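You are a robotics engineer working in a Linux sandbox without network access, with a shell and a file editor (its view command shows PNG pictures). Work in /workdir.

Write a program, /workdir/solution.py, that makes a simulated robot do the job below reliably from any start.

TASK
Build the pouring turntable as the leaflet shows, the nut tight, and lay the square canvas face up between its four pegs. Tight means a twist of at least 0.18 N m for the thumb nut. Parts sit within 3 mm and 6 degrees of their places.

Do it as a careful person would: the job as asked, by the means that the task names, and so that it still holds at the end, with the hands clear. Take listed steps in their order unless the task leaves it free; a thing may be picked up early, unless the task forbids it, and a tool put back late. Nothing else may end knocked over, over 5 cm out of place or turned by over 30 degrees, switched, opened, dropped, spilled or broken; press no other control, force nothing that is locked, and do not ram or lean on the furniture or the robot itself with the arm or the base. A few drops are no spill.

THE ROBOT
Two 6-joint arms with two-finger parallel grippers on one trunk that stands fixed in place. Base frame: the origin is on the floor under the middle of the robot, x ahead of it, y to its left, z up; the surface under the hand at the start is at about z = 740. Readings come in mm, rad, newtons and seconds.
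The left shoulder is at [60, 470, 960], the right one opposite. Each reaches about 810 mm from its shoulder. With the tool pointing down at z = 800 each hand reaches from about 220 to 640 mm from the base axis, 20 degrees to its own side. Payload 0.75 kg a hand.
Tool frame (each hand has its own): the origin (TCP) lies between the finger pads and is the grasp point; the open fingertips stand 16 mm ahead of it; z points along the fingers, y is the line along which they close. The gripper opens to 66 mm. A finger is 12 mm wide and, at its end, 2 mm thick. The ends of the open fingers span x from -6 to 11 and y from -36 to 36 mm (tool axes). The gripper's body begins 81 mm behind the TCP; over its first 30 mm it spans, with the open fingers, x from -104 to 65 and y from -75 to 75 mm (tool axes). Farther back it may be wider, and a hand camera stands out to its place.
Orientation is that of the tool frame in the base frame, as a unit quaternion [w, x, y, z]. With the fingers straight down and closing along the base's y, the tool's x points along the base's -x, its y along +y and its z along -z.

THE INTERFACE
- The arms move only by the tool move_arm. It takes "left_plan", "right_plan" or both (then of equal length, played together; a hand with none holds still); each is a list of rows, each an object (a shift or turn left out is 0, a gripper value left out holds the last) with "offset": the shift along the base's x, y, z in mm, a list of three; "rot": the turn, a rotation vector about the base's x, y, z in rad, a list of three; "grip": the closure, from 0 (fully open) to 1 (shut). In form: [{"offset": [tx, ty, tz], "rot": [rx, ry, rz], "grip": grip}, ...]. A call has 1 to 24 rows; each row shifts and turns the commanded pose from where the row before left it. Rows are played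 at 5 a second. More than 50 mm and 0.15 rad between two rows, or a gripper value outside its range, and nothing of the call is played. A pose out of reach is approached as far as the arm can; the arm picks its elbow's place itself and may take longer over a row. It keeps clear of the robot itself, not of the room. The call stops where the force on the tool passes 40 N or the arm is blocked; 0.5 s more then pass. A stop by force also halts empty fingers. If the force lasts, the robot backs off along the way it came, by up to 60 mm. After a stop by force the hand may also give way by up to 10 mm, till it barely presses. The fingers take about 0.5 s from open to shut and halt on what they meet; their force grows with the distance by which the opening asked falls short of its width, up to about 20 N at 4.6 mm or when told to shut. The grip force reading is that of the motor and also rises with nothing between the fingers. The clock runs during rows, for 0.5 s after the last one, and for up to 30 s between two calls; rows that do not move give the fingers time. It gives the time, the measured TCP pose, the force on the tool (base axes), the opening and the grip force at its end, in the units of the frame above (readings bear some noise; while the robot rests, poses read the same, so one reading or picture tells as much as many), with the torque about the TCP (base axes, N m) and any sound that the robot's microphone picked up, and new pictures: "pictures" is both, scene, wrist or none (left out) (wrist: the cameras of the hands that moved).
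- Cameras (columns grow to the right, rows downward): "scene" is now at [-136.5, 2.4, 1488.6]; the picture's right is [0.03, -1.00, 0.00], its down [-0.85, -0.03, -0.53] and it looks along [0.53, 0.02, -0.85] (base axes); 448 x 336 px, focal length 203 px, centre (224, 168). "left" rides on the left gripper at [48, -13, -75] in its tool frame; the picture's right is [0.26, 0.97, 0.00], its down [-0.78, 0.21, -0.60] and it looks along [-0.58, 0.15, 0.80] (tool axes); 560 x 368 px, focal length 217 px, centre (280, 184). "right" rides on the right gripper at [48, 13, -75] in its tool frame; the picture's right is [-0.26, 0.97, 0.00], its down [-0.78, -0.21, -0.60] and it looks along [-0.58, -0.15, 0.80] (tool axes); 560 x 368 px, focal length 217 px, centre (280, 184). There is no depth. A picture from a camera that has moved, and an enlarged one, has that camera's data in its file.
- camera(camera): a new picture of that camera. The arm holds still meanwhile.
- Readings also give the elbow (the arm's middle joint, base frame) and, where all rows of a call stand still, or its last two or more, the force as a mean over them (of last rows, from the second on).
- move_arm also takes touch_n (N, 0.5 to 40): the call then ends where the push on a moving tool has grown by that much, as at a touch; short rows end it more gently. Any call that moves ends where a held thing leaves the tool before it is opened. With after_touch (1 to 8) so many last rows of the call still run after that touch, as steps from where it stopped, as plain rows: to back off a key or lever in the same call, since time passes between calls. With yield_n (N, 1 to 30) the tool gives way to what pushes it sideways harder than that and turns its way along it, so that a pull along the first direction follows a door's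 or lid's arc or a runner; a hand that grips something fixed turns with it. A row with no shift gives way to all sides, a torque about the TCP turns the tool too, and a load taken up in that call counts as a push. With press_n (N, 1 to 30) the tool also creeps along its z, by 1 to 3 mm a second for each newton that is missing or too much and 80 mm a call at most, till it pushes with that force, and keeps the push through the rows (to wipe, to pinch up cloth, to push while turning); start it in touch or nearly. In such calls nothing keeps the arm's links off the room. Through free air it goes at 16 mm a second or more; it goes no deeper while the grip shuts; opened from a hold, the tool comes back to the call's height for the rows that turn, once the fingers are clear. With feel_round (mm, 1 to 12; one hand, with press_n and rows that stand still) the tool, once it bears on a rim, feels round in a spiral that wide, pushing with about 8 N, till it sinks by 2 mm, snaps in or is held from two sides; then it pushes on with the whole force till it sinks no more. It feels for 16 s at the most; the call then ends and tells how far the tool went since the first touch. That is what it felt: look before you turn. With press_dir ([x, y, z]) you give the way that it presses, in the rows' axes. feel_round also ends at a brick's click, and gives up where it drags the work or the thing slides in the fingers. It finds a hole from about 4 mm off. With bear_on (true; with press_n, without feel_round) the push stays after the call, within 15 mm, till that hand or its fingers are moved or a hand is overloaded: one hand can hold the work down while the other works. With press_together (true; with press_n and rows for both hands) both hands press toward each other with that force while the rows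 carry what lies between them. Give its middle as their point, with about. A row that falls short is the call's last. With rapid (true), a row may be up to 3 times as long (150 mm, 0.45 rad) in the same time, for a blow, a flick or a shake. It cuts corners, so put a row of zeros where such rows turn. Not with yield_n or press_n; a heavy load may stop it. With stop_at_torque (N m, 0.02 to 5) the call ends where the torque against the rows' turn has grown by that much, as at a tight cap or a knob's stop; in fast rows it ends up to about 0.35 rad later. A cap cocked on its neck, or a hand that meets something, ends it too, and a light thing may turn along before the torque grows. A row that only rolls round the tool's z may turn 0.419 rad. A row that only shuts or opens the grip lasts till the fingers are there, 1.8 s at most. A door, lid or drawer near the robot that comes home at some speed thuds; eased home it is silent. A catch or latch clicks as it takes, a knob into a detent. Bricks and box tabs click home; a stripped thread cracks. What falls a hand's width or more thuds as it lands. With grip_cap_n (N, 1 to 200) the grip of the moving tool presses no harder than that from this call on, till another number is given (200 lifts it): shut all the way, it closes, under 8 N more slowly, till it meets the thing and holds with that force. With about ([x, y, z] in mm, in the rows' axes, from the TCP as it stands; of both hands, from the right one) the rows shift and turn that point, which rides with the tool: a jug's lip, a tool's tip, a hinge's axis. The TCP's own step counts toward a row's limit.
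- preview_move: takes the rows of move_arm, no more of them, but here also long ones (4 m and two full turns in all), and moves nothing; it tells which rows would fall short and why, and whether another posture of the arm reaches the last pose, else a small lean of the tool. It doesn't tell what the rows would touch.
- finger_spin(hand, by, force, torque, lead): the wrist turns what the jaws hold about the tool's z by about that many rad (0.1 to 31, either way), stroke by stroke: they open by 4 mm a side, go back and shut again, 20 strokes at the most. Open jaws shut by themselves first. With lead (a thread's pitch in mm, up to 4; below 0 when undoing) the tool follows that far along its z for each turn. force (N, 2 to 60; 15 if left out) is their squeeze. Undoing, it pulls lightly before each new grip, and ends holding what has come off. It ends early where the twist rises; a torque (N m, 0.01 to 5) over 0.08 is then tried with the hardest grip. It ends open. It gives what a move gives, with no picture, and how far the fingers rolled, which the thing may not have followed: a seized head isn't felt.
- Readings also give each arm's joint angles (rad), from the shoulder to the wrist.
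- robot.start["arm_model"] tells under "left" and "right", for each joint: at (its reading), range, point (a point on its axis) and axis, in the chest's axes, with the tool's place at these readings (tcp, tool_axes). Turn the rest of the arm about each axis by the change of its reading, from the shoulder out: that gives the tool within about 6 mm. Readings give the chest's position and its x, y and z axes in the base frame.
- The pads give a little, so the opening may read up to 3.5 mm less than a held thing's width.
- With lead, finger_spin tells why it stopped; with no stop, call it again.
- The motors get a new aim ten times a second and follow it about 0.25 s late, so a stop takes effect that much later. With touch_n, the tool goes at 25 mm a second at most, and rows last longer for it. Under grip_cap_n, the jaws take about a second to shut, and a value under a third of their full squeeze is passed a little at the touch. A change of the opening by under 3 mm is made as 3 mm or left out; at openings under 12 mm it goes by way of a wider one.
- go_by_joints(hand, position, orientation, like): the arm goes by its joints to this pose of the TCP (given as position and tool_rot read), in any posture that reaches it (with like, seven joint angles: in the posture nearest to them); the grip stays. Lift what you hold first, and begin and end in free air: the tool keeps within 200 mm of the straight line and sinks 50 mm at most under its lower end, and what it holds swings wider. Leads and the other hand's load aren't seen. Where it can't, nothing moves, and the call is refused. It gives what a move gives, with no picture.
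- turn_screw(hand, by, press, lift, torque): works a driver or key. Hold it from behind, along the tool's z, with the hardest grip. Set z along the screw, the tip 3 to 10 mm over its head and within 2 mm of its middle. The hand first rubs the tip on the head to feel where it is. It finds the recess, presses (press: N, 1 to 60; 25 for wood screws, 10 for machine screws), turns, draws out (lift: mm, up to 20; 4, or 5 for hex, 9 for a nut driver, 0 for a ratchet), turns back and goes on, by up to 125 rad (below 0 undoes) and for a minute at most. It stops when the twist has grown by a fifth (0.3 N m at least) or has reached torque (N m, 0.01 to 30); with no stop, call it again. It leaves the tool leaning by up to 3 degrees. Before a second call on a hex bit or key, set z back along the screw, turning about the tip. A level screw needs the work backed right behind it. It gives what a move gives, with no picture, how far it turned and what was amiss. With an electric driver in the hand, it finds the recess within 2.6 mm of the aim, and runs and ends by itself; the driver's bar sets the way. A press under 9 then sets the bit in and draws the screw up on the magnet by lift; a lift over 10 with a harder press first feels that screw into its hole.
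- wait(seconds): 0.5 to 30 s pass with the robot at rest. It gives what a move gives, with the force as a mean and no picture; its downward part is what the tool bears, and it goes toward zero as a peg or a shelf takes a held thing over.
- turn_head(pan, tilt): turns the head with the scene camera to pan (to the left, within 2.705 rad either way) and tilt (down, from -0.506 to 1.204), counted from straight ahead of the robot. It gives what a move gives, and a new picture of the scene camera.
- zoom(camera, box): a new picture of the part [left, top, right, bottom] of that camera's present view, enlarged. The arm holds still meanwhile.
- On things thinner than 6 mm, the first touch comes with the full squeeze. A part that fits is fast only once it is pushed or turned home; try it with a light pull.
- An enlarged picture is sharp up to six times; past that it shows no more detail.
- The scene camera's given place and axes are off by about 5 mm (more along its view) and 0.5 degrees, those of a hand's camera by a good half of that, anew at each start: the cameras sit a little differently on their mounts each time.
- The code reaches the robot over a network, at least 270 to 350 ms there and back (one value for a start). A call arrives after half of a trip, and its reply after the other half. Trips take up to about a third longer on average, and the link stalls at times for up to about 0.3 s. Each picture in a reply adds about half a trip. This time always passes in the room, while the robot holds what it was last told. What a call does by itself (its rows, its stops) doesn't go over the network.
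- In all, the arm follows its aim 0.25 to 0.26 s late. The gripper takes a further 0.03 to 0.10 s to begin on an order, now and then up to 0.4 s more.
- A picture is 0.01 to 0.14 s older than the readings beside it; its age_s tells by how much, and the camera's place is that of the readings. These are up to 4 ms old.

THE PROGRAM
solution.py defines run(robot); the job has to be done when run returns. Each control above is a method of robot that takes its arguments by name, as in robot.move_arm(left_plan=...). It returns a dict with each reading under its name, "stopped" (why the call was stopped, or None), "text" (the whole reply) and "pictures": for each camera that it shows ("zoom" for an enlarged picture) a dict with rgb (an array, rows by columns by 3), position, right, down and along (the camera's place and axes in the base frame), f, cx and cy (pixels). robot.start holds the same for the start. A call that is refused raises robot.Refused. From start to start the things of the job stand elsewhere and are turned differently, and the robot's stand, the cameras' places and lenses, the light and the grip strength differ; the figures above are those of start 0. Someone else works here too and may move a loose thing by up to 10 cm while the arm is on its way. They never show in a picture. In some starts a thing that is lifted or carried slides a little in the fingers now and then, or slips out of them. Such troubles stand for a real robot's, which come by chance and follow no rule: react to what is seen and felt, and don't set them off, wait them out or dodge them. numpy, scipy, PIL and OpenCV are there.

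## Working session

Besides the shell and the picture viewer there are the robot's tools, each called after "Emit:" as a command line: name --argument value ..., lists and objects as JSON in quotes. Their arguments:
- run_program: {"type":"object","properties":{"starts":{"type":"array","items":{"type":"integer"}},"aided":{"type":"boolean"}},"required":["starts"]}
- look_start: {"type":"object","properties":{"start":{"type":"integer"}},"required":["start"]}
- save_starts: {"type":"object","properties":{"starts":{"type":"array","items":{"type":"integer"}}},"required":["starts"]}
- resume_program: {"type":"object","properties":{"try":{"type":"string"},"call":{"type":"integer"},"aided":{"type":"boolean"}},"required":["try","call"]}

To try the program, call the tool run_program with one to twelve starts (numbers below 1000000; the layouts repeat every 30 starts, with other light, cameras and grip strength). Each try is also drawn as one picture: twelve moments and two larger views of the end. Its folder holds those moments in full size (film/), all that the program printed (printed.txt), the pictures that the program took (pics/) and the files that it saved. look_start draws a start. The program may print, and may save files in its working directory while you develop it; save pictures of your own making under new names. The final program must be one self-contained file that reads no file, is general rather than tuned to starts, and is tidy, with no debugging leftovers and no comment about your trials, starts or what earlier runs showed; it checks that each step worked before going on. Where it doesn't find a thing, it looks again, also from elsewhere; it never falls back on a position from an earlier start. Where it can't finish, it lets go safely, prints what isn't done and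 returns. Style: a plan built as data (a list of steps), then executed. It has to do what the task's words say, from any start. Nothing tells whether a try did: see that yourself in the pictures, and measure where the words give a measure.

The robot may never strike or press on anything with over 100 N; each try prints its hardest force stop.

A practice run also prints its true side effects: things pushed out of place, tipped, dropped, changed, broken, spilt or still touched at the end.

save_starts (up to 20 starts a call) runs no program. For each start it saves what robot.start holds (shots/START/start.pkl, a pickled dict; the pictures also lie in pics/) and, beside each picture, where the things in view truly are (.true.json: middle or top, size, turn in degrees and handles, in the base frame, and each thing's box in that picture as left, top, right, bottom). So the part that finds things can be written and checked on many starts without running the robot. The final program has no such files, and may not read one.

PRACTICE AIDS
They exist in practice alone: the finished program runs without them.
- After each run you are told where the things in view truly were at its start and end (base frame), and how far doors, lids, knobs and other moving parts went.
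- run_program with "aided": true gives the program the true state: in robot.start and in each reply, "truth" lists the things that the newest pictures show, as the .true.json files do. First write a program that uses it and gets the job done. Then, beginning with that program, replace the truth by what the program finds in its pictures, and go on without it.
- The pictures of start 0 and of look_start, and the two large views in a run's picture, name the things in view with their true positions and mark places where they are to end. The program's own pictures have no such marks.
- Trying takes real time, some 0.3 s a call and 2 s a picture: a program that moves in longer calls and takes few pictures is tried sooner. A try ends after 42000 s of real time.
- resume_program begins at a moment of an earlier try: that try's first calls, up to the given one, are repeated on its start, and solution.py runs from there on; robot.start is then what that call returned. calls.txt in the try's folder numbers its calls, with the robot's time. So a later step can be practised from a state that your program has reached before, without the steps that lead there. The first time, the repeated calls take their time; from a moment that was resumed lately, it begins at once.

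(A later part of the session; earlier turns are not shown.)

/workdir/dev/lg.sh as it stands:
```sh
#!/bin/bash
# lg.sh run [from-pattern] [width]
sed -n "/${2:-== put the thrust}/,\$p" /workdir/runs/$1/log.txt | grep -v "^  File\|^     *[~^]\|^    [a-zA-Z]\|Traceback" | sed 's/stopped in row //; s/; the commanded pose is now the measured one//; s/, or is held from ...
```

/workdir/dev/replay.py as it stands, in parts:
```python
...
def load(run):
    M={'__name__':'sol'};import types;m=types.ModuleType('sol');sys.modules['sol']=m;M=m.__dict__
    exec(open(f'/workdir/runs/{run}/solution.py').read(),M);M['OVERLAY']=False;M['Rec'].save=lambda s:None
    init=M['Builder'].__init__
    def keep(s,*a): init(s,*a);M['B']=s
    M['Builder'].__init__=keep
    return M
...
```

Emit:
run_program --starts '[60,64,75,76,77,78,79,48,49,90,91,92]' --aided true

```text
start 60: the program ran to its end; ended at 1204 s after 792 calls; force stops 0; side effects: none; picture: runs/060_start60/film.png
truly, at the start (base frame, mm): spindle foot middle [435.0, 88.0, 771.0], turned 36.0 degrees; thrust bearing middle [267.0, 98.0, 745.0], turned -167.0 degrees; turntable hub middle [245.0, 301.0, 765.0], turned -17.0 degrees; blue cross arm middle [273.0, -108.0, 747.0], turned 87.0 degrees; pink cross arm middle [199.0, -198.0, 747.0], turned -82.0 degrees; steel washer middle [459.0, -136.0, 757.0], turned -75.0 degrees; canvas peg middle [363.0, -133.0, 763.0], turned -101.0 degrees; canvas peg middle [353.0, -187.0, 763.0], turned -101.0 degrees; canvas peg middle [343.0, -241.0, 763.0], turned -101.0 degrees; canvas peg middle [333.0, -295.0, 763.0], turned -101.0 degrees; square blank canvas middle [424.0, 327.0, 788.0], turned -82.0 degrees; thumb nut middle [474.0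, -189.0, 753.0], turned -75.0 degrees; peg block middle [348.0, -214.0, 748.0], turned -101.0 degrees; washer board middle [467.0, -165.0, 748.0], turned -75.0 degrees; canvas stand block middle [424.0, 327.0, 760.0], turned -82.0 degrees
truly, at the end (base frame, mm): spindle foot middle [389.0, -6.0, 771.0], turned 33.0 degrees; turntable hub middle [388.0, -6.0, 806.0], turned 1.0 degrees; blue cross arm middle [389.0, -5.0, 816.0], turned -156.0 degrees; pink cross arm middle [389.0, -5.0, 816.0], turned 115.0 degrees; steel washer middle [389.0, -6.0, 824.0], turned -178.0 degrees; canvas peg middle [463.0, 28.0, 830.0], turned -44.0 degrees; canvas peg middle [355.0, 70.0, 830.0], turned 119.0 degrees; canvas peg middle [314.0, -38.0, 830.0], turned -75.0 degrees; canvas peg middle [423.0, -79.0, 830.0], turned -17.0 degrees; square blank canvas middle [389.0, -4.0, 844.0], turned -66.0 degrees; canvas stand block middle [424.0, 327.0, 760.0], turned -82.0 degrees; peg block middle [344.0, -216.0, 748.0], turned -100.0 degrees; washer board middle [465.0, -167.0, 748.0], turned -77.0 degrees
The nut is tight at 0.30 N m.
The turntable is built and the canvas lies on it.
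cpu 54

start 64: the program ran to its end; ended at 1066 s after 656 calls; force stops 0; side effects: none; picture: runs/060_start64/film.png
truly, at the start (base frame, mm): spindle foot middle [299.0, 42.0, 771.0], turned 170.0 degrees; turntable hub middle [427.0, 100.0, 765.0], turned -170.0 degrees; blue cross arm middle [280.0, -203.0, 747.0], turned -84.0 degrees; steel washer middle [480.0, -96.0, 757.0], turned -86.0 degrees; canvas peg middle [360.0, -123.0, 763.0], turned -94.0 degrees; canvas peg middle [356.0, -178.0, 763.0], turned -94.0 degrees; canvas peg middle [352.0, -233.0, 763.0], turned -94.0 degrees; canvas peg middle [315.0, -346.0, 759.0], turned 127.0 degrees; square blank canvas middle [415.0, 253.0, 788.0], turned -115.0 degrees; thumb nut middle [474.0, -170.0, 753.0], turned 104.0 degrees; peg block middle [354.0, -205.0, 748.0], turned -94.0 degrees; washer board middle [482.0, -126.0, 748.0], turned -86.0 degrees; leaflet middle [676.0, 50.0, 873.0], turned -75.0 degrees
truly, at the end (base frame, mm): spindle foot middle [299.0, 43.0, 771.0], turned 170.0 degrees; thrust bearing middle [299.0, 43.0, 775.0], turned -102.0 degrees; turntable hub middle [299.0, 43.0, 806.0], turned 78.0 degrees; blue cross arm middle [299.0, 44.0, 816.0], turned 24.0 degrees; pink cross arm middle [299.0, 44.0, 816.0], turned 115.0 degrees; steel washer middle [299.0, 43.0, 824.0], turned -60.0 degrees; canvas peg middle [224.0, 10.0, 830.0], turned -111.0 degrees; canvas peg middle [264.0, 118.0, 830.0], turned -10.0 degrees; canvas peg middle [333.0, -31.0, 830.0], turned -68.0 degrees; canvas peg middle [373.0, 78.0, 830.0], turned -101.0 degrees; square blank canvas middle [299.0, 44.0, 844.0], turned -155.0 degrees; canvas stand block middle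 [418.0, 252.0, 760.0], turned -116.0 degrees; peg block middle [353.0, -204.0, 748.0], turned -95.0 degrees; washer board middle [483.0, -128.0, 748.0], turned -85.0 degrees
Trying to put the pink arm across it: the pink arm is not where it should be.
The nut is tight at 0.27 N m.
The turntable is built and the canvas lies on it.
cpu 65

start 75: the program ran to its end; ended at 1135 s after 691 calls; force stops 0; side effects: none; picture: runs/060_start75/film.png
truly, at the start (base frame, mm): spindle foot middle [392.0, 30.0, 771.0], turned -101.0 degrees; thrust bearing middle [432.0, 395.0, 745.0], turned -156.0 degrees; turntable hub middle [526.0, 137.0, 765.0], turned -149.0 degrees; blue cross arm middle [370.0, -182.0, 747.0], turned -95.0 degrees; pink cross arm middle [296.0, -232.0, 747.0], turned -98.0 degrees; canvas peg middle [431.0, -91.0, 763.0], turned -87.0 degrees; canvas peg middle [434.0, -146.0, 763.0], turned -87.0 degrees; canvas peg middle [437.0, -201.0, 763.0], turned -87.0 degrees; canvas peg middle [497.0, -254.0, 759.0], turned -46.0 degrees; square blank canvas middle [471.0, 299.0, 788.0], turned -72.0 degrees; thumb nut middle [580.0, -124.0, 753.0], turned -136.0 degrees; peg block middle [436.0, -173.0, 748.0], turned -87.0 degrees; canvas stand block middle [471.0, 299.0, 760.0], turned -72.0 degrees; washer board middle [582.0, -83.0, 748.0], turned -60.0 degrees
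truly, at the end (base frame, mm): spindle foot middle [307.0, 28.0, 771.0], turned -100.0 degrees; turntable hub middle [307.0, 28.0, 806.0], turned 109.0 degrees; blue cross arm middle [307.0, 29.0, 816.0], turned 22.0 degrees; pink cross arm middle [307.0, 29.0, 816.0], turned 112.0 degrees; canvas peg middle [276.0, 104.0, 830.0], turned -110.0 degrees; canvas peg middle [231.0, -3.0, 830.0], turned -64.0 degrees; canvas peg middle [338.0, -48.0, 830.0], turned -5.0 degrees; canvas peg middle [382.0, 59.0, 830.0], turned 38.0 degrees; square blank canvas middle [306.0, 28.0, 844.0], turned -68.0 degrees; canvas stand block middle [471.0, 299.0, 760.0], turned -72.0 degrees; peg block middle [433.0, -177.0, 748.0], turned -88.0 degrees
Trying to set the thumb nut on the stud: the right hand was stopped: stopped in row 5 (right hand): the held thing left the tool; the commanded pose is now the measured one.
The nut is tight at 0.25 N m.
The turntable is built and the canvas lies on it.
cpu 71

start 76: the program ran to its end; ended at 1030 s after 672 calls; force stops 0; side effects: none; picture: runs/060_start76/film.png
truly, at the start (base frame, mm): spindle foot middle [438.0, 41.0, 771.0], turned 113.0 degrees; thrust bearing middle [310.0, 199.0, 745.0], turned -71.0 degrees; turntable hub middle [263.0, 110.0, 765.0], turned 96.0 degrees; blue cross arm middle [301.0, -158.0, 747.0], turned -89.0 degrees; pink cross arm middle [234.0, -163.0, 747.0], turned -89.0 degrees; steel washer middle [504.0, -137.0, 757.0], turned -84.0 degrees; canvas peg middle [358.0, -104.0, 763.0], turned -87.0 degrees; canvas peg middle [361.0, -159.0, 763.0], turned -87.0 degrees; canvas peg middle [364.0, -214.0, 763.0], turned -87.0 degrees; canvas peg middle [237.0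, -364.0, 759.0], turned 98.0 degrees; square blank canvas middle [439.0, 269.0, 788.0], turned -102.0 degrees; thumb nut middle [509.0, -191.0, 753.0], turned -84.0 degrees; peg block middle [362.0, -187.0, 748.0], turned -87.0 degrees; washer board middle [507.0, -166.0, 748.0], turned -84.0 degrees; canvas stand block middle [439.0, 269.0, 760.0], turned -102.0 degrees; leaflet middle [678.0, 57.0, 873.0], turned -96.0 degrees
truly, at the end (base frame, mm): spindle foot middle [283.0, 35.0, 771.0], turned 106.0 degrees; thrust bearing middle [283.0, 35.0, 775.0], turned 163.0 degrees; turntable hub middle [283.0, 35.0, 806.0], turned 50.0 degrees; blue cross arm middle [283.0, 36.0, 816.0], turned 112.0 degrees; pink cross arm middle [283.0, 35.0, 816.0], turned 22.0 degrees; canvas peg middle [207.0, 5.0, 830.0], turned -169.0 degrees; canvas peg middle [358.0, 66.0, 830.0], turned 145.0 degrees; canvas peg middle [313.0, -41.0, 830.0], turned -20.0 degrees; canvas peg middle [252.0, 111.0, 830.0], turned -19.0 degrees; square blank canvas middle [282.0, 35.0, 844.0], turned -158.0 degrees; canvas stand block middle [441.0, 273.0, 760.0], turned -105.0 degrees; peg block middle [361.0, -190.0, 748.0], turned -87.0 degrees; washer board middle [504.0, -159.0, 748.0], turned -85.0 degrees
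Trying to put the pink arm across it: the pink arm is not where it should be.
The nut is tight at 0.42 N m.
The turntable is built and the canvas lies on it.
cpu 68

start 77: the program ran to its end; ended at 966 s after 591 calls; force stops 0; side effects: none; picture: runs/060_start77/film.png
truly, at the start (base frame, mm): spindle foot middle [327.0, -8.0, 771.0], turned -99.0 degrees; thrust bearing middle [338.0, 291.0, 745.0], turned 157.0 degrees; turntable hub middle [483.0, -50.0, 765.0], turned -133.0 degrees; blue cross arm middle [282.0, -248.0, 747.0], turned -92.0 degrees; pink cross arm middle [222.0, -259.0, 747.0], turned -95.0 degrees; canvas peg middle [350.0, -175.0, 763.0], turned -92.0 degrees; canvas peg middle [348.0, -230.0, 763.0], turned -92.0 degrees; canvas peg middle [346.0, -285.0, 763.0], turned -92.0 degrees; canvas peg middle [433.0, -396.0, 759.0], turned 1.0 degrees; square blank canvas middle [467.0, 231.0, 788.0], turned -83.0 degrees; thumb nut middle [455.0, -194.0, 753.0], turned -110.0 degrees; peg block middle [347.0, -258.0, 748.0], turned -92.0 degrees; washer board middle [464.0, -171.0, 748.0], turned -110.0 degrees; canvas stand block middle [467.0, 231.0, 760.0], turned -83.0 degrees
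truly, at the end (base frame, mm): spindle foot middle [327.0, -8.0, 771.0], turned -99.0 degrees; turntable hub middle [327.0, -8.0, 806.0], turned 144.0 degrees; blue cross arm middle [326.0, -8.0, 816.0], turned 114.0 degrees; pink cross arm middle [327.0, -8.0, 816.0], turned 24.0 degrees; canvas peg middle [360.0, -83.0, 830.0], turned -22.0 degrees; canvas peg middle [401.0, 25.0, 830.0], turned -9.0 degrees; canvas peg middle [252.0, -41.0, 830.0], turned -50.0 degrees; canvas peg middle [293.0, 67.0, 830.0], turned 130.0 degrees; square blank canvas middle [326.0, -8.0, 844.0], turned -65.0 degrees; peg block middle [343.0, -259.0, 748.0], turned -93.0 degrees; canvas stand block middle [467.0, 231.0, 760.0], turned -83.0 degrees; washer board middle [467.0, -177.0, 748.0], turned -109.0 degrees
The nut is tight at 0.27 N m.
The turntable is built and the canvas lies on it.
cpu 62

start 78: the program ran to its end; ended at 1169 s after 749 calls; force stops 0; side effects: none; picture: runs/060_start78/film.png
truly, at the start (base frame, mm): spindle foot middle [371.0, 11.0, 771.0], turned -172.0 degrees; thrust bearing middle [501.0, 161.0, 745.0], turned -133.0 degrees; turntable hub middle [244.0, 105.0, 765.0], turned -113.0 degrees; blue cross arm middle [281.0, -245.0, 747.0], turned -86.0 degrees; pink cross arm middle [205.0, -166.0, 747.0], turned -85.0 degrees; steel washer middle [484.0, -154.0, 757.0], turned -67.0 degrees; canvas peg middle [349.0, -137.0, 763.0], turned -85.0 degrees; canvas peg middle [354.0, -192.0, 763.0], turned -85.0 degrees; canvas peg middle [359.0, -247.0, 763.0], turned -85.0 degrees; canvas peg middle [415.0, -392.0, 759.0], turned -105.0 degrees; square blank canvas middle [320.0, 269.0, 788.0], turned -91.0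 degrees; thumb nut middle [505.0, -205.0, 753.0], turned -67.0 degrees; peg block middle [356.0, -219.0, 748.0], turned -85.0 degrees; washer board middle [496.0, -182.0, 748.0], turned -67.0 degrees; leaflet middle [692.0, 134.0, 873.0], turned -87.0 degrees
truly, at the end (base frame, mm): spindle foot middle [371.0, 12.0, 771.0], turned -172.0 degrees; turntable hub middle [371.0, 11.0, 806.0], turned 105.0 degrees; blue cross arm middle [372.0, 11.0, 816.0], turned 21.0 degrees; pink cross arm middle [371.0, 11.0, 816.0], turned -68.0 degrees; canvas peg middle [448.0, 40.0, 830.0], turned -16.0 degrees; canvas peg middle [295.0, -20.0, 830.0], turned -64.0 degrees; canvas peg middle [402.0, -66.0, 830.0], turned -63.0 degrees; canvas peg middle [340.0, 86.0, 830.0], turned -43.0 degrees; square blank canvas middle [371.0, 10.0, 844.0], turned -69.0 degrees; canvas stand block middle [320.0, 271.0, 760.0], turned -90.0 degrees; peg block middle [354.0, -222.0, 748.0], turned -84.0 degrees; washer board middle [495.0, -174.0, 748.0], turned -67.0 degrees
The nut is tight at 0.26 N m.
Trying to put a peg into the first hole of the blue arm: the peg is not where it should be.
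The turntable is built and the canvas lies on it.
cpu 74

start 79: the program ran to its end; ended at 1067 s after 673 calls; force stops 0; side effects: none; picture: runs/060_start79/film.png
truly, at the start (base frame, mm): spindle foot middle [501.0, 25.0, 771.0], turned 91.0 degrees; thrust bearing middle [372.0, -14.0, 745.0], turned 75.0 degrees; turntable hub middle [252.0, 189.0, 765.0], turned -109.0 degrees; blue cross arm middle [328.0, -197.0, 747.0], turned -90.0 degrees; pink cross arm middle [272.0, -233.0, 747.0], turned -88.0 degrees; steel washer middle [520.0, -162.0, 757.0], turned -100.0 degrees; canvas peg middle [404.0, -206.0, 763.0], turned -94.0 degrees; canvas peg middle [400.0, -260.0, 763.0], turned -94.0 degrees; canvas peg middle [397.0, -315.0, 763.0], turned -94.0 degrees; canvas peg middle [393.0, -370.0, 763.0], turned -94.0 degrees; square blank canvas middle [502.0, 241.0, 788.0], turned -115.0 degrees; thumb nut middle [497.0, -233.0, 753.0], turned -77.0 degrees; peg block middle [398.0, -288.0, 748.0], turned -94.0 degrees; washer board middle [515.0, -191.0, 748.0], turned -100.0 degrees; leaflet middle [757.0, 111.0, 873.0], turned -79.0 degrees
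truly, at the end (base frame, mm): spindle foot middle [352.0, -5.0, 771.0], turned 86.0 degrees; thrust bearing middle [352.0, -5.0, 775.0], turned 29.0 degrees; turntable hub middle [352.0, -5.0, 806.0], turned 148.0 degrees; blue cross arm middle [351.0, -6.0, 816.0], turned -171.0 degrees; pink cross arm middle [351.0, -6.0, 816.0], turned 100.0 degrees; steel washer middle [351.0, -5.0, 824.0], turned -77.0 degrees; canvas peg middle [271.0, -19.0, 830.0], turned -127.0 degrees; canvas peg middle [336.0, 75.0, 830.0], turned 143.0 degrees; canvas peg middle [432.0, 7.0, 830.0], turned 82.0 degrees; canvas peg middle [366.0, -86.0, 830.0], turned -10.0 degrees; square blank canvas middle [352.0, -6.0, 844.0], turned -171.0 degrees; thumb nut middle [352.0, -5.0, 830.0], turned 9.0 degrees; peg block middle [396.0, -290.0, 748.0], turned -95.0 degrees; canvas stand block middle [502.0, 240.0, 760.0], turned -115.0 degrees; washer board middle [519.0, -198.0, 748.0], turned -100.0 degrees
The nut is tight at 0.28 N m.
The turntable is built and the canvas lies on it.
cpu 50

start 48: the program ran to its end; ended at 1027 s after 667 calls; force stops 0; side effects: none; picture: runs/060_start48/film.png
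truly, at the start (base frame, mm): spindle foot middle [371.0, 11.0, 771.0], turned -172.0 degrees; thrust bearing middle [501.0, 161.0, 745.0], turned -133.0 degrees; turntable hub middle [244.0, 105.0, 765.0], turned -113.0 degrees; blue cross arm middle [281.0, -245.0, 747.0], turned -86.0 degrees; pink cross arm middle [205.0, -166.0, 747.0], turned -85.0 degrees; steel washer middle [484.0, -154.0, 757.0], turned -67.0 degrees; canvas peg middle [349.0, -137.0, 763.0], turned -85.0 degrees; canvas peg middle [354.0, -192.0, 763.0], turned -85.0 degrees; canvas peg middle [359.0, -247.0, 763.0], turned -85.0 degrees; canvas peg middle [415.0, -392.0, 759.0], turned -105.0 degrees; square blank canvas middle [320.0, 269.0, 788.0], turned -91.0 degrees; thumb nut middle [505.0, -205.0, 753.0], turned -67.0 degrees; peg block middle [356.0, -219.0, 748.0], turned -85.0 degrees; washer board middle [496.0, -182.0, 748.0], turned -67.0 degrees; canvas stand block middle [320.0, 269.0, 760.0], turned -91.0 degrees; leaflet middle [692.0, 134.0, 873.0], turned -87.0 degrees
truly, at the end (base frame, mm): spindle foot middle [371.0, 12.0, 771.0], turned -172.0 degrees; thrust bearing middle [371.0, 11.0, 775.0], turned 154.0 degrees; turntable hub middle [371.0, 11.0, 806.0], turned 159.0 degrees; blue cross arm middle [371.0, 11.0, 816.0], turned 30.0 degrees; pink cross arm middle [371.0, 12.0, 816.0], turned -60.0 degrees; canvas peg middle [300.0, -30.0, 830.0], turned -71.0 degrees; canvas peg middle [330.0, 82.0, 830.0], turned 171.0 degrees; canvas peg middle [412.0, -59.0, 830.0], turned 5.0 degrees; canvas peg middle [441.0, 52.0, 830.0], turned 0.0 degrees; square blank canvas middle [369.0, 11.0, 844.0], turned -59.0 degrees; canvas stand block middle [320.0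, 272.0, 760.0], turned -90.0 degrees; peg block middle [354.0, -223.0, 748.0], turned -85.0 degrees; washer board middle [493.0, -176.0, 748.0], turned -67.0 degrees
The nut is tight at 0.31 N m.
The turntable is built and the canvas lies on it.
cpu 61

start 49: the program ran to its end; ended at 1061 s after 670 calls; force stops 0; side effects: none; picture: runs/060_start49/film.png
truly, at the start (base frame, mm): spindle foot middle [501.0, 25.0, 771.0], turned 91.0 degrees; thrust bearing middle [372.0, -14.0, 745.0], turned 75.0 degrees; turntable hub middle [252.0, 189.0, 765.0], turned -109.0 degrees; blue cross arm middle [328.0, -197.0, 747.0], turned -90.0 degrees; pink cross arm middle [272.0, -233.0, 747.0], turned -88.0 degrees; steel washer middle [520.0, -162.0, 757.0], turned -100.0 degrees; canvas peg middle [404.0, -206.0, 763.0], turned -94.0 degrees; canvas peg middle [400.0, -260.0, 763.0], turned -94.0 degrees; canvas peg middle [397.0, -315.0, 763.0], turned -94.0 degrees; canvas peg middle [393.0, -370.0, 763.0], turned -94.0 degrees; square blank canvas middle [502.0, 241.0, 788.0], turned -115.0 degrees; thumb nut middle [497.0, -233.0, 753.0], turned -77.0 degrees; peg block middle [398.0, -288.0, 748.0], turned -94.0 degrees; washer board middle [515.0, -191.0, 748.0], turned -100.0 degrees
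truly, at the end (base frame, mm): spindle foot middle [363.0, 3.0, 771.0], turned 85.0 degrees; turntable hub middle [363.0, 4.0, 806.0], turned -95.0 degrees; blue cross arm middle [364.0, 4.0, 816.0], turned 16.0 degrees; pink cross arm middle [364.0, 4.0, 816.0], turned 106.0 degrees; steel washer middle [364.0, 4.0, 824.0], turned -33.0 degrees; canvas peg middle [442.0, 27.0, 830.0], turned -16.0 degrees; canvas peg middle [285.0, -19.0, 830.0], turned -108.0 degrees; canvas peg middle [387.0, -74.0, 830.0], turned -15.0 degrees; canvas peg middle [341.0, 83.0, 830.0], turned 164.0 degrees; square blank canvas middle [364.0, 5.0, 844.0], turned -164.0 degrees; thumb nut middle [363.0, 4.0, 830.0], turned -28.0 degrees; peg block middle [398.0, -288.0, 748.0], turned -92.0 degrees; canvas stand block middle [501.0, 240.0, 760.0], turned -115.0 degrees; washer board middle [516.0, -192.0, 748.0], turned -100.0 degrees
The nut is tight at 0.30 N m.
The turntable is built and the canvas lies on it.
cpu 52

start 90: the program ran to its end; ended at 1109 s after 697 calls; force stops 0; side effects: none; picture: runs/060_start90/film.png
truly, at the start (base frame, mm): spindle foot middle [435.0, 88.0, 771.0], turned 36.0 degrees; thrust bearing middle [267.0, 98.0, 745.0], turned -167.0 degrees; turntable hub middle [245.0, 301.0, 765.0], turned -17.0 degrees; blue cross arm middle [273.0, -108.0, 747.0], turned 87.0 degrees; pink cross arm middle [199.0, -198.0, 747.0], turned -82.0 degrees; steel washer middle [459.0, -136.0, 757.0], turned -75.0 degrees; canvas peg middle [363.0, -133.0, 763.0], turned -101.0 degrees; canvas peg middle [353.0, -187.0, 763.0], turned -101.0 degrees; canvas peg middle [343.0, -241.0, 763.0], turned -101.0 degrees; canvas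 peg middle [333.0, -295.0, 763.0], turned -101.0 degrees; square blank canvas middle [424.0, 327.0, 788.0], turned -82.0 degrees; thumb nut middle [474.0, -189.0, 753.0], turned -75.0 degrees; peg block middle [348.0, -214.0, 748.0], turned -101.0 degrees; washer board middle [467.0, -165.0, 748.0], turned -75.0 degrees; canvas stand block middle [424.0, 327.0, 760.0], turned -82.0 degrees; leaflet middle [706.0, 123.0, 873.0], turned -102.0 degrees
truly, at the end (base frame, mm): spindle foot middle [391.0, -23.0, 771.0], turned 38.0 degrees; blue cross arm middle [391.0, -25.0, 816.0], turned -159.0 degrees; pink cross arm middle [391.0, -25.0, 816.0], turned -68.0 degrees; canvas peg middle [314.0, -54.0, 830.0], turned -79.0 degrees; canvas peg middle [467.0, 5.0, 830.0], turned -18.0 degrees; canvas peg middle [421.0, -101.0, 830.0], turned -95.0 degrees; canvas peg middle [360.0, 51.0, 830.0], turned -155.0 degrees; square blank canvas middle [389.0, -24.0, 844.0], turned -69.0 degrees; canvas stand block middle [423.0, 327.0, 760.0], turned -83.0 degrees; peg block middle [345.0, -216.0, 748.0], turned -101.0 degrees; washer board middle [464.0, -167.0, 748.0], turned -78.0 degrees
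The nut is tight at 0.26 N m.
The turntable is built and the canvas lies on it.
cpu 52

start 91: the program ran to its end; ended at 1127 s after 699 calls; force stops 0; side effects: none; picture: runs/060_start91/film.png
truly, at the start (base frame, mm): spindle foot middle [344.0, -26.0, 771.0], turned -52.0 degrees; thrust bearing middle [523.0, -56.0, 745.0], turned -89.0 degrees; turntable hub middle [344.0, 352.0, 765.0], turned -14.0 degrees; blue cross arm middle [320.0, -379.0, 747.0], turned -89.0 degrees; pink cross arm middle [247.0, -329.0, 747.0], turned -87.0 degrees; steel washer middle [555.0, -243.0, 757.0], turned -82.0 degrees; canvas peg middle [385.0, -186.0, 763.0], turned -86.0 degrees; canvas peg middle [388.0, -240.0, 763.0], turned -86.0 degrees; canvas peg middle [392.0, -295.0, 763.0], turned -86.0 degrees; canvas peg middle [396.0, -350.0, 763.0], turned -86.0 degrees; square blank canvas middle [337.0, 189.0, 788.0], turned -84.0 degrees; thumb nut middle [563.0, -297.0, 753.0], turned -82.0 degrees; canvas stand block middle [337.0, 189.0, 760.0], turned -84.0 degrees; peg block middle [390.0, -268.0, 748.0], turned -86.0 degrees; washer board middle [559.0, -273.0, 748.0], turned -82.0 degrees; leaflet middle [664.0, 65.0, 873.0], turned -91.0 degrees
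truly, at the end (base frame, mm): spindle foot middle [344.0, -25.0, 771.0], turned -52.0 degrees; thrust bearing middle [345.0, -25.0, 775.0], turned -154.0 degrees; turntable hub middle [345.0, -25.0, 806.0], turned 135.0 degrees; blue cross arm middle [344.0, -25.0, 816.0], turned 117.0 degrees; pink cross arm middle [344.0, -25.0, 816.0], turned 27.0 degrees; steel washer middle [345.0, -26.0, 824.0], turned -75.0 degrees; canvas peg middle [382.0, -98.0, 830.0], turned -89.0 degrees; canvas peg middle [307.0, 47.0, 830.0], turned 14.0 degrees; canvas peg middle [417.0, 13.0, 830.0], turned 91.0 degrees; canvas peg middle [271.0, -62.0, 830.0], turned -43.0 degrees; square blank canvas middle [344.0, -26.0, 844.0], turned -63.0 degrees; thumb nut middle [345.0, -25.0, 830.0], turned 20.0 degrees; peg block middle [387.0, -272.0, 748.0], turned -86.0 degrees; canvas stand block middle [335.0, 188.0, 760.0], turned -84.0 degrees; washer board middle [559.0, -272.0, 748.0], turned -82.0 degrees
The nut is tight at 0.53 N m.
The turntable is built and the canvas lies on it.
cpu 50

start 92: the program ran to its end; ended at 1534 s after 822 calls; force stops 0; side effects: spin peg4 on the floor; picture: runs/060_start92/film.png
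truly, at the start (base frame, mm): spindle foot middle [515.0, 95.0, 771.0], turned -102.0 degrees; thrust bearing middle [390.0, 299.0, 745.0], turned 8.0 degrees; turntable hub middle [310.0, 244.0, 765.0], turned -131.0 degrees; blue cross arm middle [369.0, -142.0, 747.0], turned -90.0 degrees; pink cross arm middle [296.0, -191.0, 747.0], turned -92.0 degrees; steel washer middle [610.0, -69.0, 757.0], turned -101.0 degrees; canvas peg middle [456.0, -74.0, 763.0], turned -96.0 degrees; canvas peg middle [450.0, -129.0, 763.0], turned -96.0 degrees; canvas peg middle [444.0, -183.0, 763.0], turned -96.0 degrees; canvas peg middle [456.0, -376.0, 759.0], turned -152.0 degrees; square blank canvas middle [520.0, 285.0, 788.0], turned -96.0 degrees; thumb nut middle [599.0, -123.0, 753.0], turned -101.0 degrees; canvas stand block middle [520.0, 285.0, 760.0], turned -96.0 degrees; peg block middle [447.0, -156.0, 748.0], turned -96.0 degrees; washer board middle [604.0, -98.0, 748.0], turned -101.0 degrees
truly, at the end (base frame, mm): spindle foot middle [299.0, 49.0, 771.0], turned -97.0 degrees; blue cross arm middle [300.0, 50.0, 816.0], turned 18.0 degrees; pink cross arm middle [300.0, 50.0, 816.0], turned 108.0 degrees; canvas peg middle [274.0, 127.0, 830.0], turned -94.0 degrees; canvas peg middle [222.0, 24.0, 830.0], turned -62.0 degrees; square blank canvas middle [520.0, 285.0, 788.0], turned -96.0 degrees; thumb nut middle [299.0, 49.0, 830.0], turned 9.0 degrees; canvas stand block middle [520.0, 285.0, 760.0], turned -96.0 degrees; peg block middle [444.0, -159.0, 748.0], turned -96.0 degrees
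The nut is tight at 0.29 N m.
Trying to put a peg into the second hole of the pink arm: no peg is to be found.
Trying to put a peg into the second hole of the pink arm: no peg is to be found.
Trying to put a peg into the second hole of the pink arm: no peg is to be found.
Trying to put a peg into the second hole of the pink arm: no peg is to be found.
Trying to put a peg into the second hole of the pink arm: no peg is to be found.
Trying to put a peg into the second hole of the pink arm: no peg is to be found.
Not done: put a peg into the second hole of the pink arm; lay the canvas between the pegs
cpu 122
```

```bash
cd /workdir; python3 - <<'E'
import pickle
log=pickle.load(open('runs/060_start92/log.pkl','rb'));last=None
for i,(n,k,r) in enumerate(log):
    t=r.get('truth')
    if t and r.get('pictures'):
        t=t.get('things',t) if isinstance(t,dict) else t
        x=[([round(c) for c in a['centre']],a['yaw'],a.get('tilt')) for a in t if a['name']=='canvas peg' and a['centre'][2]<762]
        if x and x!=last: print(i,round(r['clock']) if 'clock' in r else '',x);last=x
E
grep -n "^==\|TROUBLE" runs/060_start92/log.txt | head -20; dev/lg.sh 060_start92 "== put a peg into the first hole of the blue" 200 | head -40
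```

```text
0 0 [([456, -376, 759], -152.0, 0)]
472  [([461, -462, 755], 175.0, 112)]
473  [([461, -472, 754], 170.0, 127)]
476  [([463, -522, 754], 170.0, 127)]
480  [([464, -542, 754], 170.0, 127)]
487  [([223, -374, 14], 109.0, 127)]
490  [([218, -380, 14], 21.0, 127)]
571  [([-233, 206, 14], 31.0, 127)]
1:== find the parts 
41:== put the thrust bearing on the spindle bearing
54:== put the hub on the spindle hub
70:== slide the foot within reach of both hands 
79:== put the blue arm on the stud blue arm
95:== put the pink arm across it pink arm
108:== put the washer on the stud washer
121:== set the thumb nut on the stud nut
147:== screw the thumb nut tight nut
180:== put a peg into the first hole of the blue arm peg
197:== put a peg into the second hole of the blue arm peg
211:== put a peg into the first hole of the pink arm peg
225:== put a peg into the second hole of the pink arm peg
228:!! TROUBLE no peg is to be found
229:== recover
268:== put a peg into the second hole of the pink arm peg
273:!! TROUBLE no peg is to be found
274:== recover
307:== put a peg into the second hole of the pink arm peg
312:!! TROUBLE no peg is to be found
== put a peg into the first hole of the blue arm peg
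#472 pic80 right: 
  merit 0.6 tilt 90
  discover peg [ 461. -437.  756.] (1.2,16.1,1.3) (0, 0):0.32! (0, 1):0.33 (0, 2):0.60 (0, 3):0.35
move peg right 1.93 lean 0.45
#476 pic82 right: *peg 0.69/0.8(-0.9,4.0,0.2)
#480 pic83 right: *peg 0.57/0.5(-0.9,3.9,0.1)
   left [0.31 0.54 0.28]
#487 pic84 right: *foot! 0.00/0.0(-2.3,2.2,0.1), *blue arm 0.78/3.3(-2.8,2.8,-0.2), *peg 0.73/1.2(-2.5,3.1,-0.5)
#490 pic85 right: *foot! 0.00/0.0(-2.3,2.3,0.1), *blue arm 0.73/2.7(-2.7,3.0,-0.2), *peg 0.70/0.3(-2.4,3.4,-0.0)
   lower 3 | 11.7 e1.4 F3 | 9.1 e0.4 F3 | 8.7 e0.4 F3 | 6.4 e1.0 F3 | 4.9 e1.9 F6 | 2.4 e3.1 F7
#502 pic86 right: *foot! 0.00/0.0(-2.4,2.3,0.2), *blue arm 0.71/2.2(-1.8,3.2,-1.2), *peg 0.78/0.8(-1.6,3.2,0.2)
   entered [-0.12 -0.49  8.26] tilt 0.09 rotor 0.073
   push [ 1.48 -1.6  -1.72] [ 0.1 -3.3 25.7]
#511 pic87 right: *foot! 0.00/0.0(-2.5,2.5,0.1), *blue arm 0.77/1.1(-2.3,2.7,-0.2)
#512 pic88 right: *peg 0.61/1.4(-2.6,2.8,0.1)
   gauge peg [0.61 0.61 0.61 0.   0.  ] [-0.55 -0.31 -0.02] (-2.4,3.2,-0.4)
== put a peg into the second hole of the blue arm peg
move peg right 0.66 lean 0.0
#514 pic89 right: *peg 0.71/0.5(-0.2,4.4,-0.1)
#518 pic90 right: *peg 0.58/1.0(-0.2,4.3,-0.1)
   left [ 0.05 -0.37 -0.04]
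#525 pic91 right: hub! 0.16/0.2, *foot 0.43/0.6(-2.4,2.7,-0.1), *blue arm 0.71/1.1(-2.2,3.2,-0.5), *peg 0.63/1.1(-2.1,2.6,-0.7)
#527 pic92 right: hub! 0.14/0.6, *foot 0.48/0.3(-2.3,2.7,-0.1), *blue arm 0.63/0.6(-2.1,3.3,-0.5), *peg 0.65/0.3(-2.3,2.3,-0.4)
   lower 3 | 12.7 e0.3 F3 | 10.7 e0.4 F5 | 8.7 e0.7 F5 | 6.7 e0.6 F6 | 2.8 e1.7 F6 | 2.3 e1.6 F8
#537 pic93 right: *foot 0.51/0.6(-2.3,2.7,-0.1), *blue arm 0.69/1.4(-2.9,3.5,-1.0), *peg 0.68/0.4(-1.7,2.6,-0.9)
   entered [-0.75  0.22  6.35] tilt 0.06 rotor 0.053
   push [ 0.52 -0.31 -2.2 ] [-0.2  0.4 24.1]
#544 pic94 right: hub! 0.19/0.6, *foot 0.56/0.4(-1.9,3.2,-0.1), *blue arm 0.73/0.9(-2.6,3.4,0.0)
#545 pic95 right: foot 0.43/0.4(-1.8,3.2,-0.2), hub! 0.18/0.3, *peg 0.64/1.3(-2.1,2.8,0.1)
   gauge peg [0.63 0.64 0.64 0.   0.  ] [-0.1   0.33 -0.02] (-2.1,2.9,-0.0)
== put a peg into the first hole of the pink arm peg
move peg right 2.11 lean 0.6
#548 pic96 right: peg block 0.89/3.5, foot 0.45/1.1(-1.7,3.1,-0.3), *peg 0.75/1.5(0.4,5.1,-0.0)
#551 pic97 right: foot 0.50/0.9(-1.7,3.1,-0.3), *peg 0.77/1.6(0.3,5.0,-0.1)
   left [ 0.07 -0.23 -0.34]
#558 pic98 right: *foot 0.56/1.1(-1.6,3.1,-0.3), *pink arm 0.81/0.7(-2.2,3.3,-0.1), *peg 0.77/1.7(-3.7,2.8,-1.1)
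#560 pic99 right: *foot 0.58/0.9(-1.6,3.0,-0.3), *pink arm 0.73/1.3(-2.1,3.1,-0.2), *peg 0.66/1.0(-3.9,3.0,-1.4)
   lower 1 | 11.4 e1.2 F2 | 12.4 e2.9 F3 | 10.5 e2.0 F3 | 8.2 e0.5 F4 | 6.2 e2.3 F4 | 5.0 e2.4 F5 | 2.1 e3.3 F7
#571 pic100 right: *foot! 0.00/0.0(-1.6,2.9,-0.3), *pink arm 0.75/1.0(-2.3,2.8,-1.1), *peg 0.74/0.6(-3.1,3.2,-1.8)
```

```bash
cd /workdir && python3 - <<'E'
import pickle
for run,a,b in (('060_start92',466,490),('055_start44',0,0),('057_start73',532,545)):
    log=pickle.load(open(f'runs/{run}/log.pkl','rb'));clock=0
    print(run)
    if not a:
        for i,(n,k,r) in enumerate(log):
            t=r.get('truth') or []
            t=t.get('things',t) if isinstance(t,dict) else t
            if r.get('pictures') and any(x['name']=='canvas peg' and x.get('tilt',0)>30 for x in t): a=i-5;b=i+22;break
    for i,(n,k,r) in list(enumerate(log))[a:b]:
        t=r.get('truth') or []
        t=t.get('things',t) if isinstance(t,dict) else t
        x=[([round(c) for c in q['centre']],q['yaw'],q.get('tilt')) for q in t if q['name']=='canvas peg' and q['centre'][2]<762] if r.get('pictures') else ''
        print(i,n,r.get('clock'),r.get('right_position'),x)
print([k for k in r if k not in ('truth',)])
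E
```

```text
060_start92
466 move_arm 752.0 [276.0, -16.6, 923.7] 
467 move_arm 756.6 [266.4, 29.0, 961.4] 
468 camera None None []
469 move_arm 762.9 [376.0, -389.0, 996.9] 
470 move_arm 765.1 [331.4, -459.2, 985.8] 
471 move_arm 770.2 [475.3, -368.8, 831.1] 
472 camera None None [([461, -462, 755], 175.0, 112)]
473 zoom None None [([461, -472, 754], 170.0, 127)]
474 move_arm 775.0 [474.7, -369.0, 829.7] 
475 move_arm 780.2 [450.3, -118.9, 821.9] 
476 camera None None [([463, -522, 754], 170.0, 127)]
477 move_arm 781.8 [449.8, -119.1, 812.4] 
478 move_arm 783.0 [450.0, -118.2, 793.9] 
479 move_arm 784.1 [450.3, -117.9, 789.1] 
480 camera None None [([464, -542, 754], 170.0, 127)]
481 move_arm 785.7 [450.0, -118.2, 784.8] 
482 move_arm 786.7 [449.8, -118.4, 781.8] 
483 move_arm 787.7 [449.4, -118.5, 779.7] 
484 move_arm 789.6 [449.1, -117.9, 779.0] 
485 move_arm 791.5 [449.2, -116.7, 815.9] 
486 move_arm 796.5 [371.2, 82.8, 881.6] 
487 zoom None None [([223, -374, 14], 109.0, 127)]
488 move_arm 798.4 [370.6, 82.3, 867.0] 
489 move_arm 799.4 [370.5, 82.5, 862.2] 
055_start44
562 move_arm 909.9 [323.7, -383.7, 833.0] 
563 camera None None [([308, -385, 759], -66.0, 0)]
564 zoom None None [([308, -385, 759], -66.0, 0)]
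565 move_arm 917.1 [323.7, -384.7, 831.4] 
566 move_arm 919.8 [314.5, -380.3, 810.0] 
567 camera None None [([376, -370, 754], -86.0, 127)]
568 zoom None None [([373, -370, 754], -86.0, 127)]
569 move_arm 922.8 [314.1, -380.4, 809.1] 
570 move_arm 924.0 [313.7, -380.6, 809.3] 
571 move_arm 926.4 [332.3, -371.2, 857.7] 
572 move_arm 929.6 [331.4, -448.0, 985.7] 
573 turn_head 931.0 [331.3, -448.0, 985.6] [([320, -381, 754], -86.0, 127)]
574 zoom None None [([318, -381, 754], -86.0, 127)]
575 zoom None None [([315, -382, 754], -86.0, 127)]
576 zoom None None [([312, -383, 754], -86.0, 127)]
577 move_arm 945.5 [342.5, -181.6, 815.7] 
578 camera None None [([244, -396, 754], -86.0, 127)]
579 move_arm 947.2 [343.2, -181.3, 806.5] 
580 move_arm 948.5 [343.6, -183.2, 783.2] 
581 camera None None [([229, -399, 754], -86.0, 127)]
582 move_arm 950.0 [343.0, -184.3, 778.1] 
583 move_arm 951.1 [344.6, -181.9, 775.1] 
584 move_arm 952.1 [345.4, -181.8, 774.6] 
585 move_arm 953.2 [344.2, -182.5, 773.2] 
586 move_arm 954.7 [344.6, -182.8, 773.3] 
587 move_arm 956.5 [346.3, -180.7, 806.4] 
588 move_arm 962.3 [341.1, -33.8, 896.7] 
057_start73
532 move_arm 901.7 [384.5, -365.9, 1000.1] 
533 move_arm 904.2 [332.0, -449.3, 986.0] 
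534 move_arm 908.7 [339.9, -407.9, 834.7] 
535 camera None None [([384, -381, 757], -15.0, 143)]
536 zoom None None [([395, -376, 754], -70.0, 92)]
537 move_arm 913.5 [339.1, -407.2, 833.3] 
538 move_arm 917.1 [365.8, -159.1, 812.8] 
539 camera None None [([395, -376, 754], -70.0, 92)]
540 move_arm 918.8 [366.0, -158.1, 806.4] 
541 move_arm 920.1 [366.0, -158.4, 784.7] 
542 move_arm 921.2 [367.2, -157.2, 782.6] 
543 camera None None [([395, -376, 754], -70.0, 92)]
544 move_arm 923.0 [367.4, -156.1, 780.2] 
['stopped', 'text', 'clock', 'left_position', 'left_tool_rot', 'left_force', 'left_torque', 'left_finger_gap', 'left_grip_force', 'left_joint angles', 'left_elbow', 'right_position', 'right_tool_rot', 'right_force', 'right_torque', 'right_finger_gap', 'right_grip_force', 'right_joint angles', 'right_elbow', "right joints allow a turn about the tool's z of", 'chest position', 'chest axes', 'head pan, tilt', 'pictures']
```

```bash
cd /workdir && cat src/20_arm.py; grep -n '"peg"' src/30_shapes.py; sed -n '/"peg":/,+4p' src/30_shapes.py
```

```text
# ---------------------------------------------------------------- arms

class Kinematics:
    """One arm as the robot's own model has it."""

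    JOINTS = [0, 1, 3, 4, 5, 6]
    AXES = [2, 1, 1, 2, 1, 2]
    CRANK, UPPER, FOREARM, HAND = 59.55, 300.0, 299.9, 199.8

    def __init__(self, start, side):
        model = start["arm_model"][side]
        self.shoulder = np.array(model["point"][1]) + start["chest position"]
        self.signs = np.array([-1, 1, 1, -1, 1, -1]) if side == "left" else np.ones(6)
        self.low, self.high = np.array(model["range"])[self.JOINTS].T

    def frames(self, q):
        """The frame of each joint, and last that of the tool."""
        turret = pose(t=self.shoulder) @ turn_z(q[0])
        upper = turret @ turn_y(q[1])
        elbow = upper @ shift(self.CRANK, 0, self.UPPER) @ turn_y(q[2])
        forearm = elbow @ shift(z=self.FOREARM) @ turn_z(q[3])
        wrist = forearm @ turn_y(q[4])
        flange = wrist @ turn_z(q[5])
        return [turret, upper, elbow, forearm, wrist, flange, flange @ shift(z=self.HAND)]

    def tool(self, q):
        return self.frames(q)[-1]

    def jacobian(self, q, origin=(0, 0, 0)):
        frames = np.array(self.frames(q)[:6])
        axes = frames[np.arange(6), :3, self.AXES]
        return np.vstack([np.cross(frames[:, :3, 3] - origin, axes).T, axes.T])

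    def solve(self, T):
        """Joint angles for a tool pose, with the elbow up and the wrist not flipped; None if too far."""
        x, y, z = T[:3, 3] - self.HAND * T[:3, 2] - self.shoulder
        upper, crank = math.hypot(self.CRANK, self.UPPER), math.atan2(self.CRANK, self.UPPER)
        cosine = (x * x + y * y + z * z - upper ** 2 - self.FOREARM ** 2) / (2 * upper * self.FOREARM)
        if abs(cosine) > 1:
            return None
        bend = math.acos(cosine)
        q0, q2 = math.atan2(y, x), bend + crank
        q1 = (math.atan2(math.hypot(x, y), z) - crank
              - math.atan2(self.FOREARM * math.sin(bend), upper + self.FOREARM * cosine))
        M = (turn_z(q0) @ turn_y(q1 + q2)).T @ T
        return np.array([q0, q1, q2, math.atan2(M[1, 2], M[0, 2]), tilt(M), math.atan2(M[2, 1], -M[2, 0])])

    def margin(self, q):
        """How far the joints stay from their ends, and the elbow and the wrist from being straight."""
        return min((q - self.low).min(), (self.high - q).min(), q[2] - 0.4, q[4] - 0.2)

    def refine(self, q, T):
        """The coarse joint readings, sharpened by the tool's pose."""
        weights = np.array([20, 20, 20, 1500, 1500, 1500.0])
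        here = self.tool(q)
        J = self.jacobian(q, here[:3, 3]) * weights[:, None]
        return q + np.linalg.solve(J.T @ J + 1000.0 ** 2 * np.eye(6), J.T @ (step_between(here, T) * weights))


class Arm:
    """Drives one arm in its joints, allowing for how far each soft joint trails its command."""

    GIVE = np.array([6.3, 6.3, 6.3, 15, 15, 15]) * 1e-3                             # rad per N m
    BAND = np.array([[-3, -16, -7, 0, 0, 0], [3, 7, 4.5, 0, 0, 0]]) * 1e-3          # the lead that overcomes friction
    SAG, SAG_AT = 5.4, (0, 0, -126)     # the weight that the motors leave to the joints' springs, and where on the tool

    def __init__(self, robot, side):
        self.robot, self.side = robot, side
        self.kinematics = Kinematics(robot.start, side)
        self.read(robot.start)

    def read(self, reply):
        get = lambda name: reply[f"{self.side}_{name}"]
        joints = np.array(get("joint angles"))[Kinematics.JOINTS] * self.kinematics.signs
        self.q = self.kinematics.refine(joints, pose(from_quaternion(get("tool_rot")), get("position")))
        self.gap = get("finger_gap")
        self.force, self.torque = np.array(get("force")), np.array(get("torque"))
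        wrist = self.kinematics.frames(self.q)[4][:3, 3]
        self.lead = -self.GIVE * (self.kinematics.jacobian(self.q, wrist).T @ np.r_[self.force / 1000, self.torque])

    @property
    def twist(self):
        """The torque with which the last joint turns the tool clockwise, with that joint's friction."""
        return -self.torque @ self.kinematics.tool(self.q)[:3, 2]

    def lead_for(self, q, force, at):
        """The lead with which the arm pushes with this force at a point of the tool."""
        return self.GIVE * (np.asarray(force) / 1000 @ self.kinematics.jacobian(q, apply(self.kinematics.tool(q), at))[:3])

    def command(self, q):
        """The pose to command for these joint angles."""
        return self.kinematics.tool(q + self.lead_for(q, (0, 0, self.SAG), self.SAG_AT))

    def rows(self, path, speed):
        """Rows through the joint angles in path, each of speed mm at most."""
        rows = []
        for a, b in itertools.pairwise(path):
            count, excess = 0, max(np.abs(b - a).max() / 0.1, 1)
            while excess >= 1:
                count = math.ceil(max(count, 1) * excess)
                steps = np.array([step_between(*pair)
                                  for pair in itertools.pairwise(map(self.command, np.linspace(a, b, count + 1)))])
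                excess = (np.linalg.norm(steps.reshape(-1, 2, 3), axis=2) / (speed, 0.12)).max() - 0.15
            rows += [{"offset": step[:3].tolist(), "rot": step[3:].tolist()} for step in steps]
        return rows

    def play(self, rows, **options):
        """Plays rows; gives the reason if they were stopped."""
        for first in range(0, len(rows), 24):
            reply = self.robot.move_arm(**{f"{self.side}_plan": rows[first:first + 24]}, **options)
            self.read(reply)
            if reply["stopped"]:
                return reply["stopped"]
        return None

    def drive(self, path, speed=35.0, **options):
        """Goes through the joint angles in path."""
        before, lead = self.q, np.clip(self.lead, *self.BAND)
        aims = [before + self.lead]
        for q in path:
            lead = np.where(np.abs(q - before) > 0.0015, np.where(q < before, *self.BAND), lead)
            aims.append(q + lead)
            before = q
        return self.play(self.rows(aims, speed), **options)

    def relax(self):
        """Takes the commanded pose back till the arm pushes on nothing."""
        for _ in range(3):
            self.play(self.rows([self.q + 0.65 * self.lead, self.q], 15.0))
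            if np.abs(self.lead[:3]).max() < 0.006:
                break

156:    "peg": Shape([Circle(14, 24), Circle(14, 12), Cylinder(14, 12, 24), Cylinder(6, 24, 34), Circle(6, 34),
    "peg": Shape([Circle(14, 24), Circle(14, 12), Cylinder(14, 12, 24), Cylinder(6, 24, 34), Circle(6, 34),
                  Circle(6, 24), Circle(2, 38), Cylinder(4, 1, 12), Circle(3.5, 0)],
                 [Cylinder(14, 12, 24), Cylinder(6, 24, 34), Cylinder(4, 0, 12), Cylinder(2, 34, 38)],
                 "yellow", (14, 14, 24), height=38, rests=(0.45, 0.84, 1.57, 2.24)),
    "canvas": Shape(rectangle(-75, 75, -75, 75, 17) + rectangle(-75, 75, -75, 75, 0)
```

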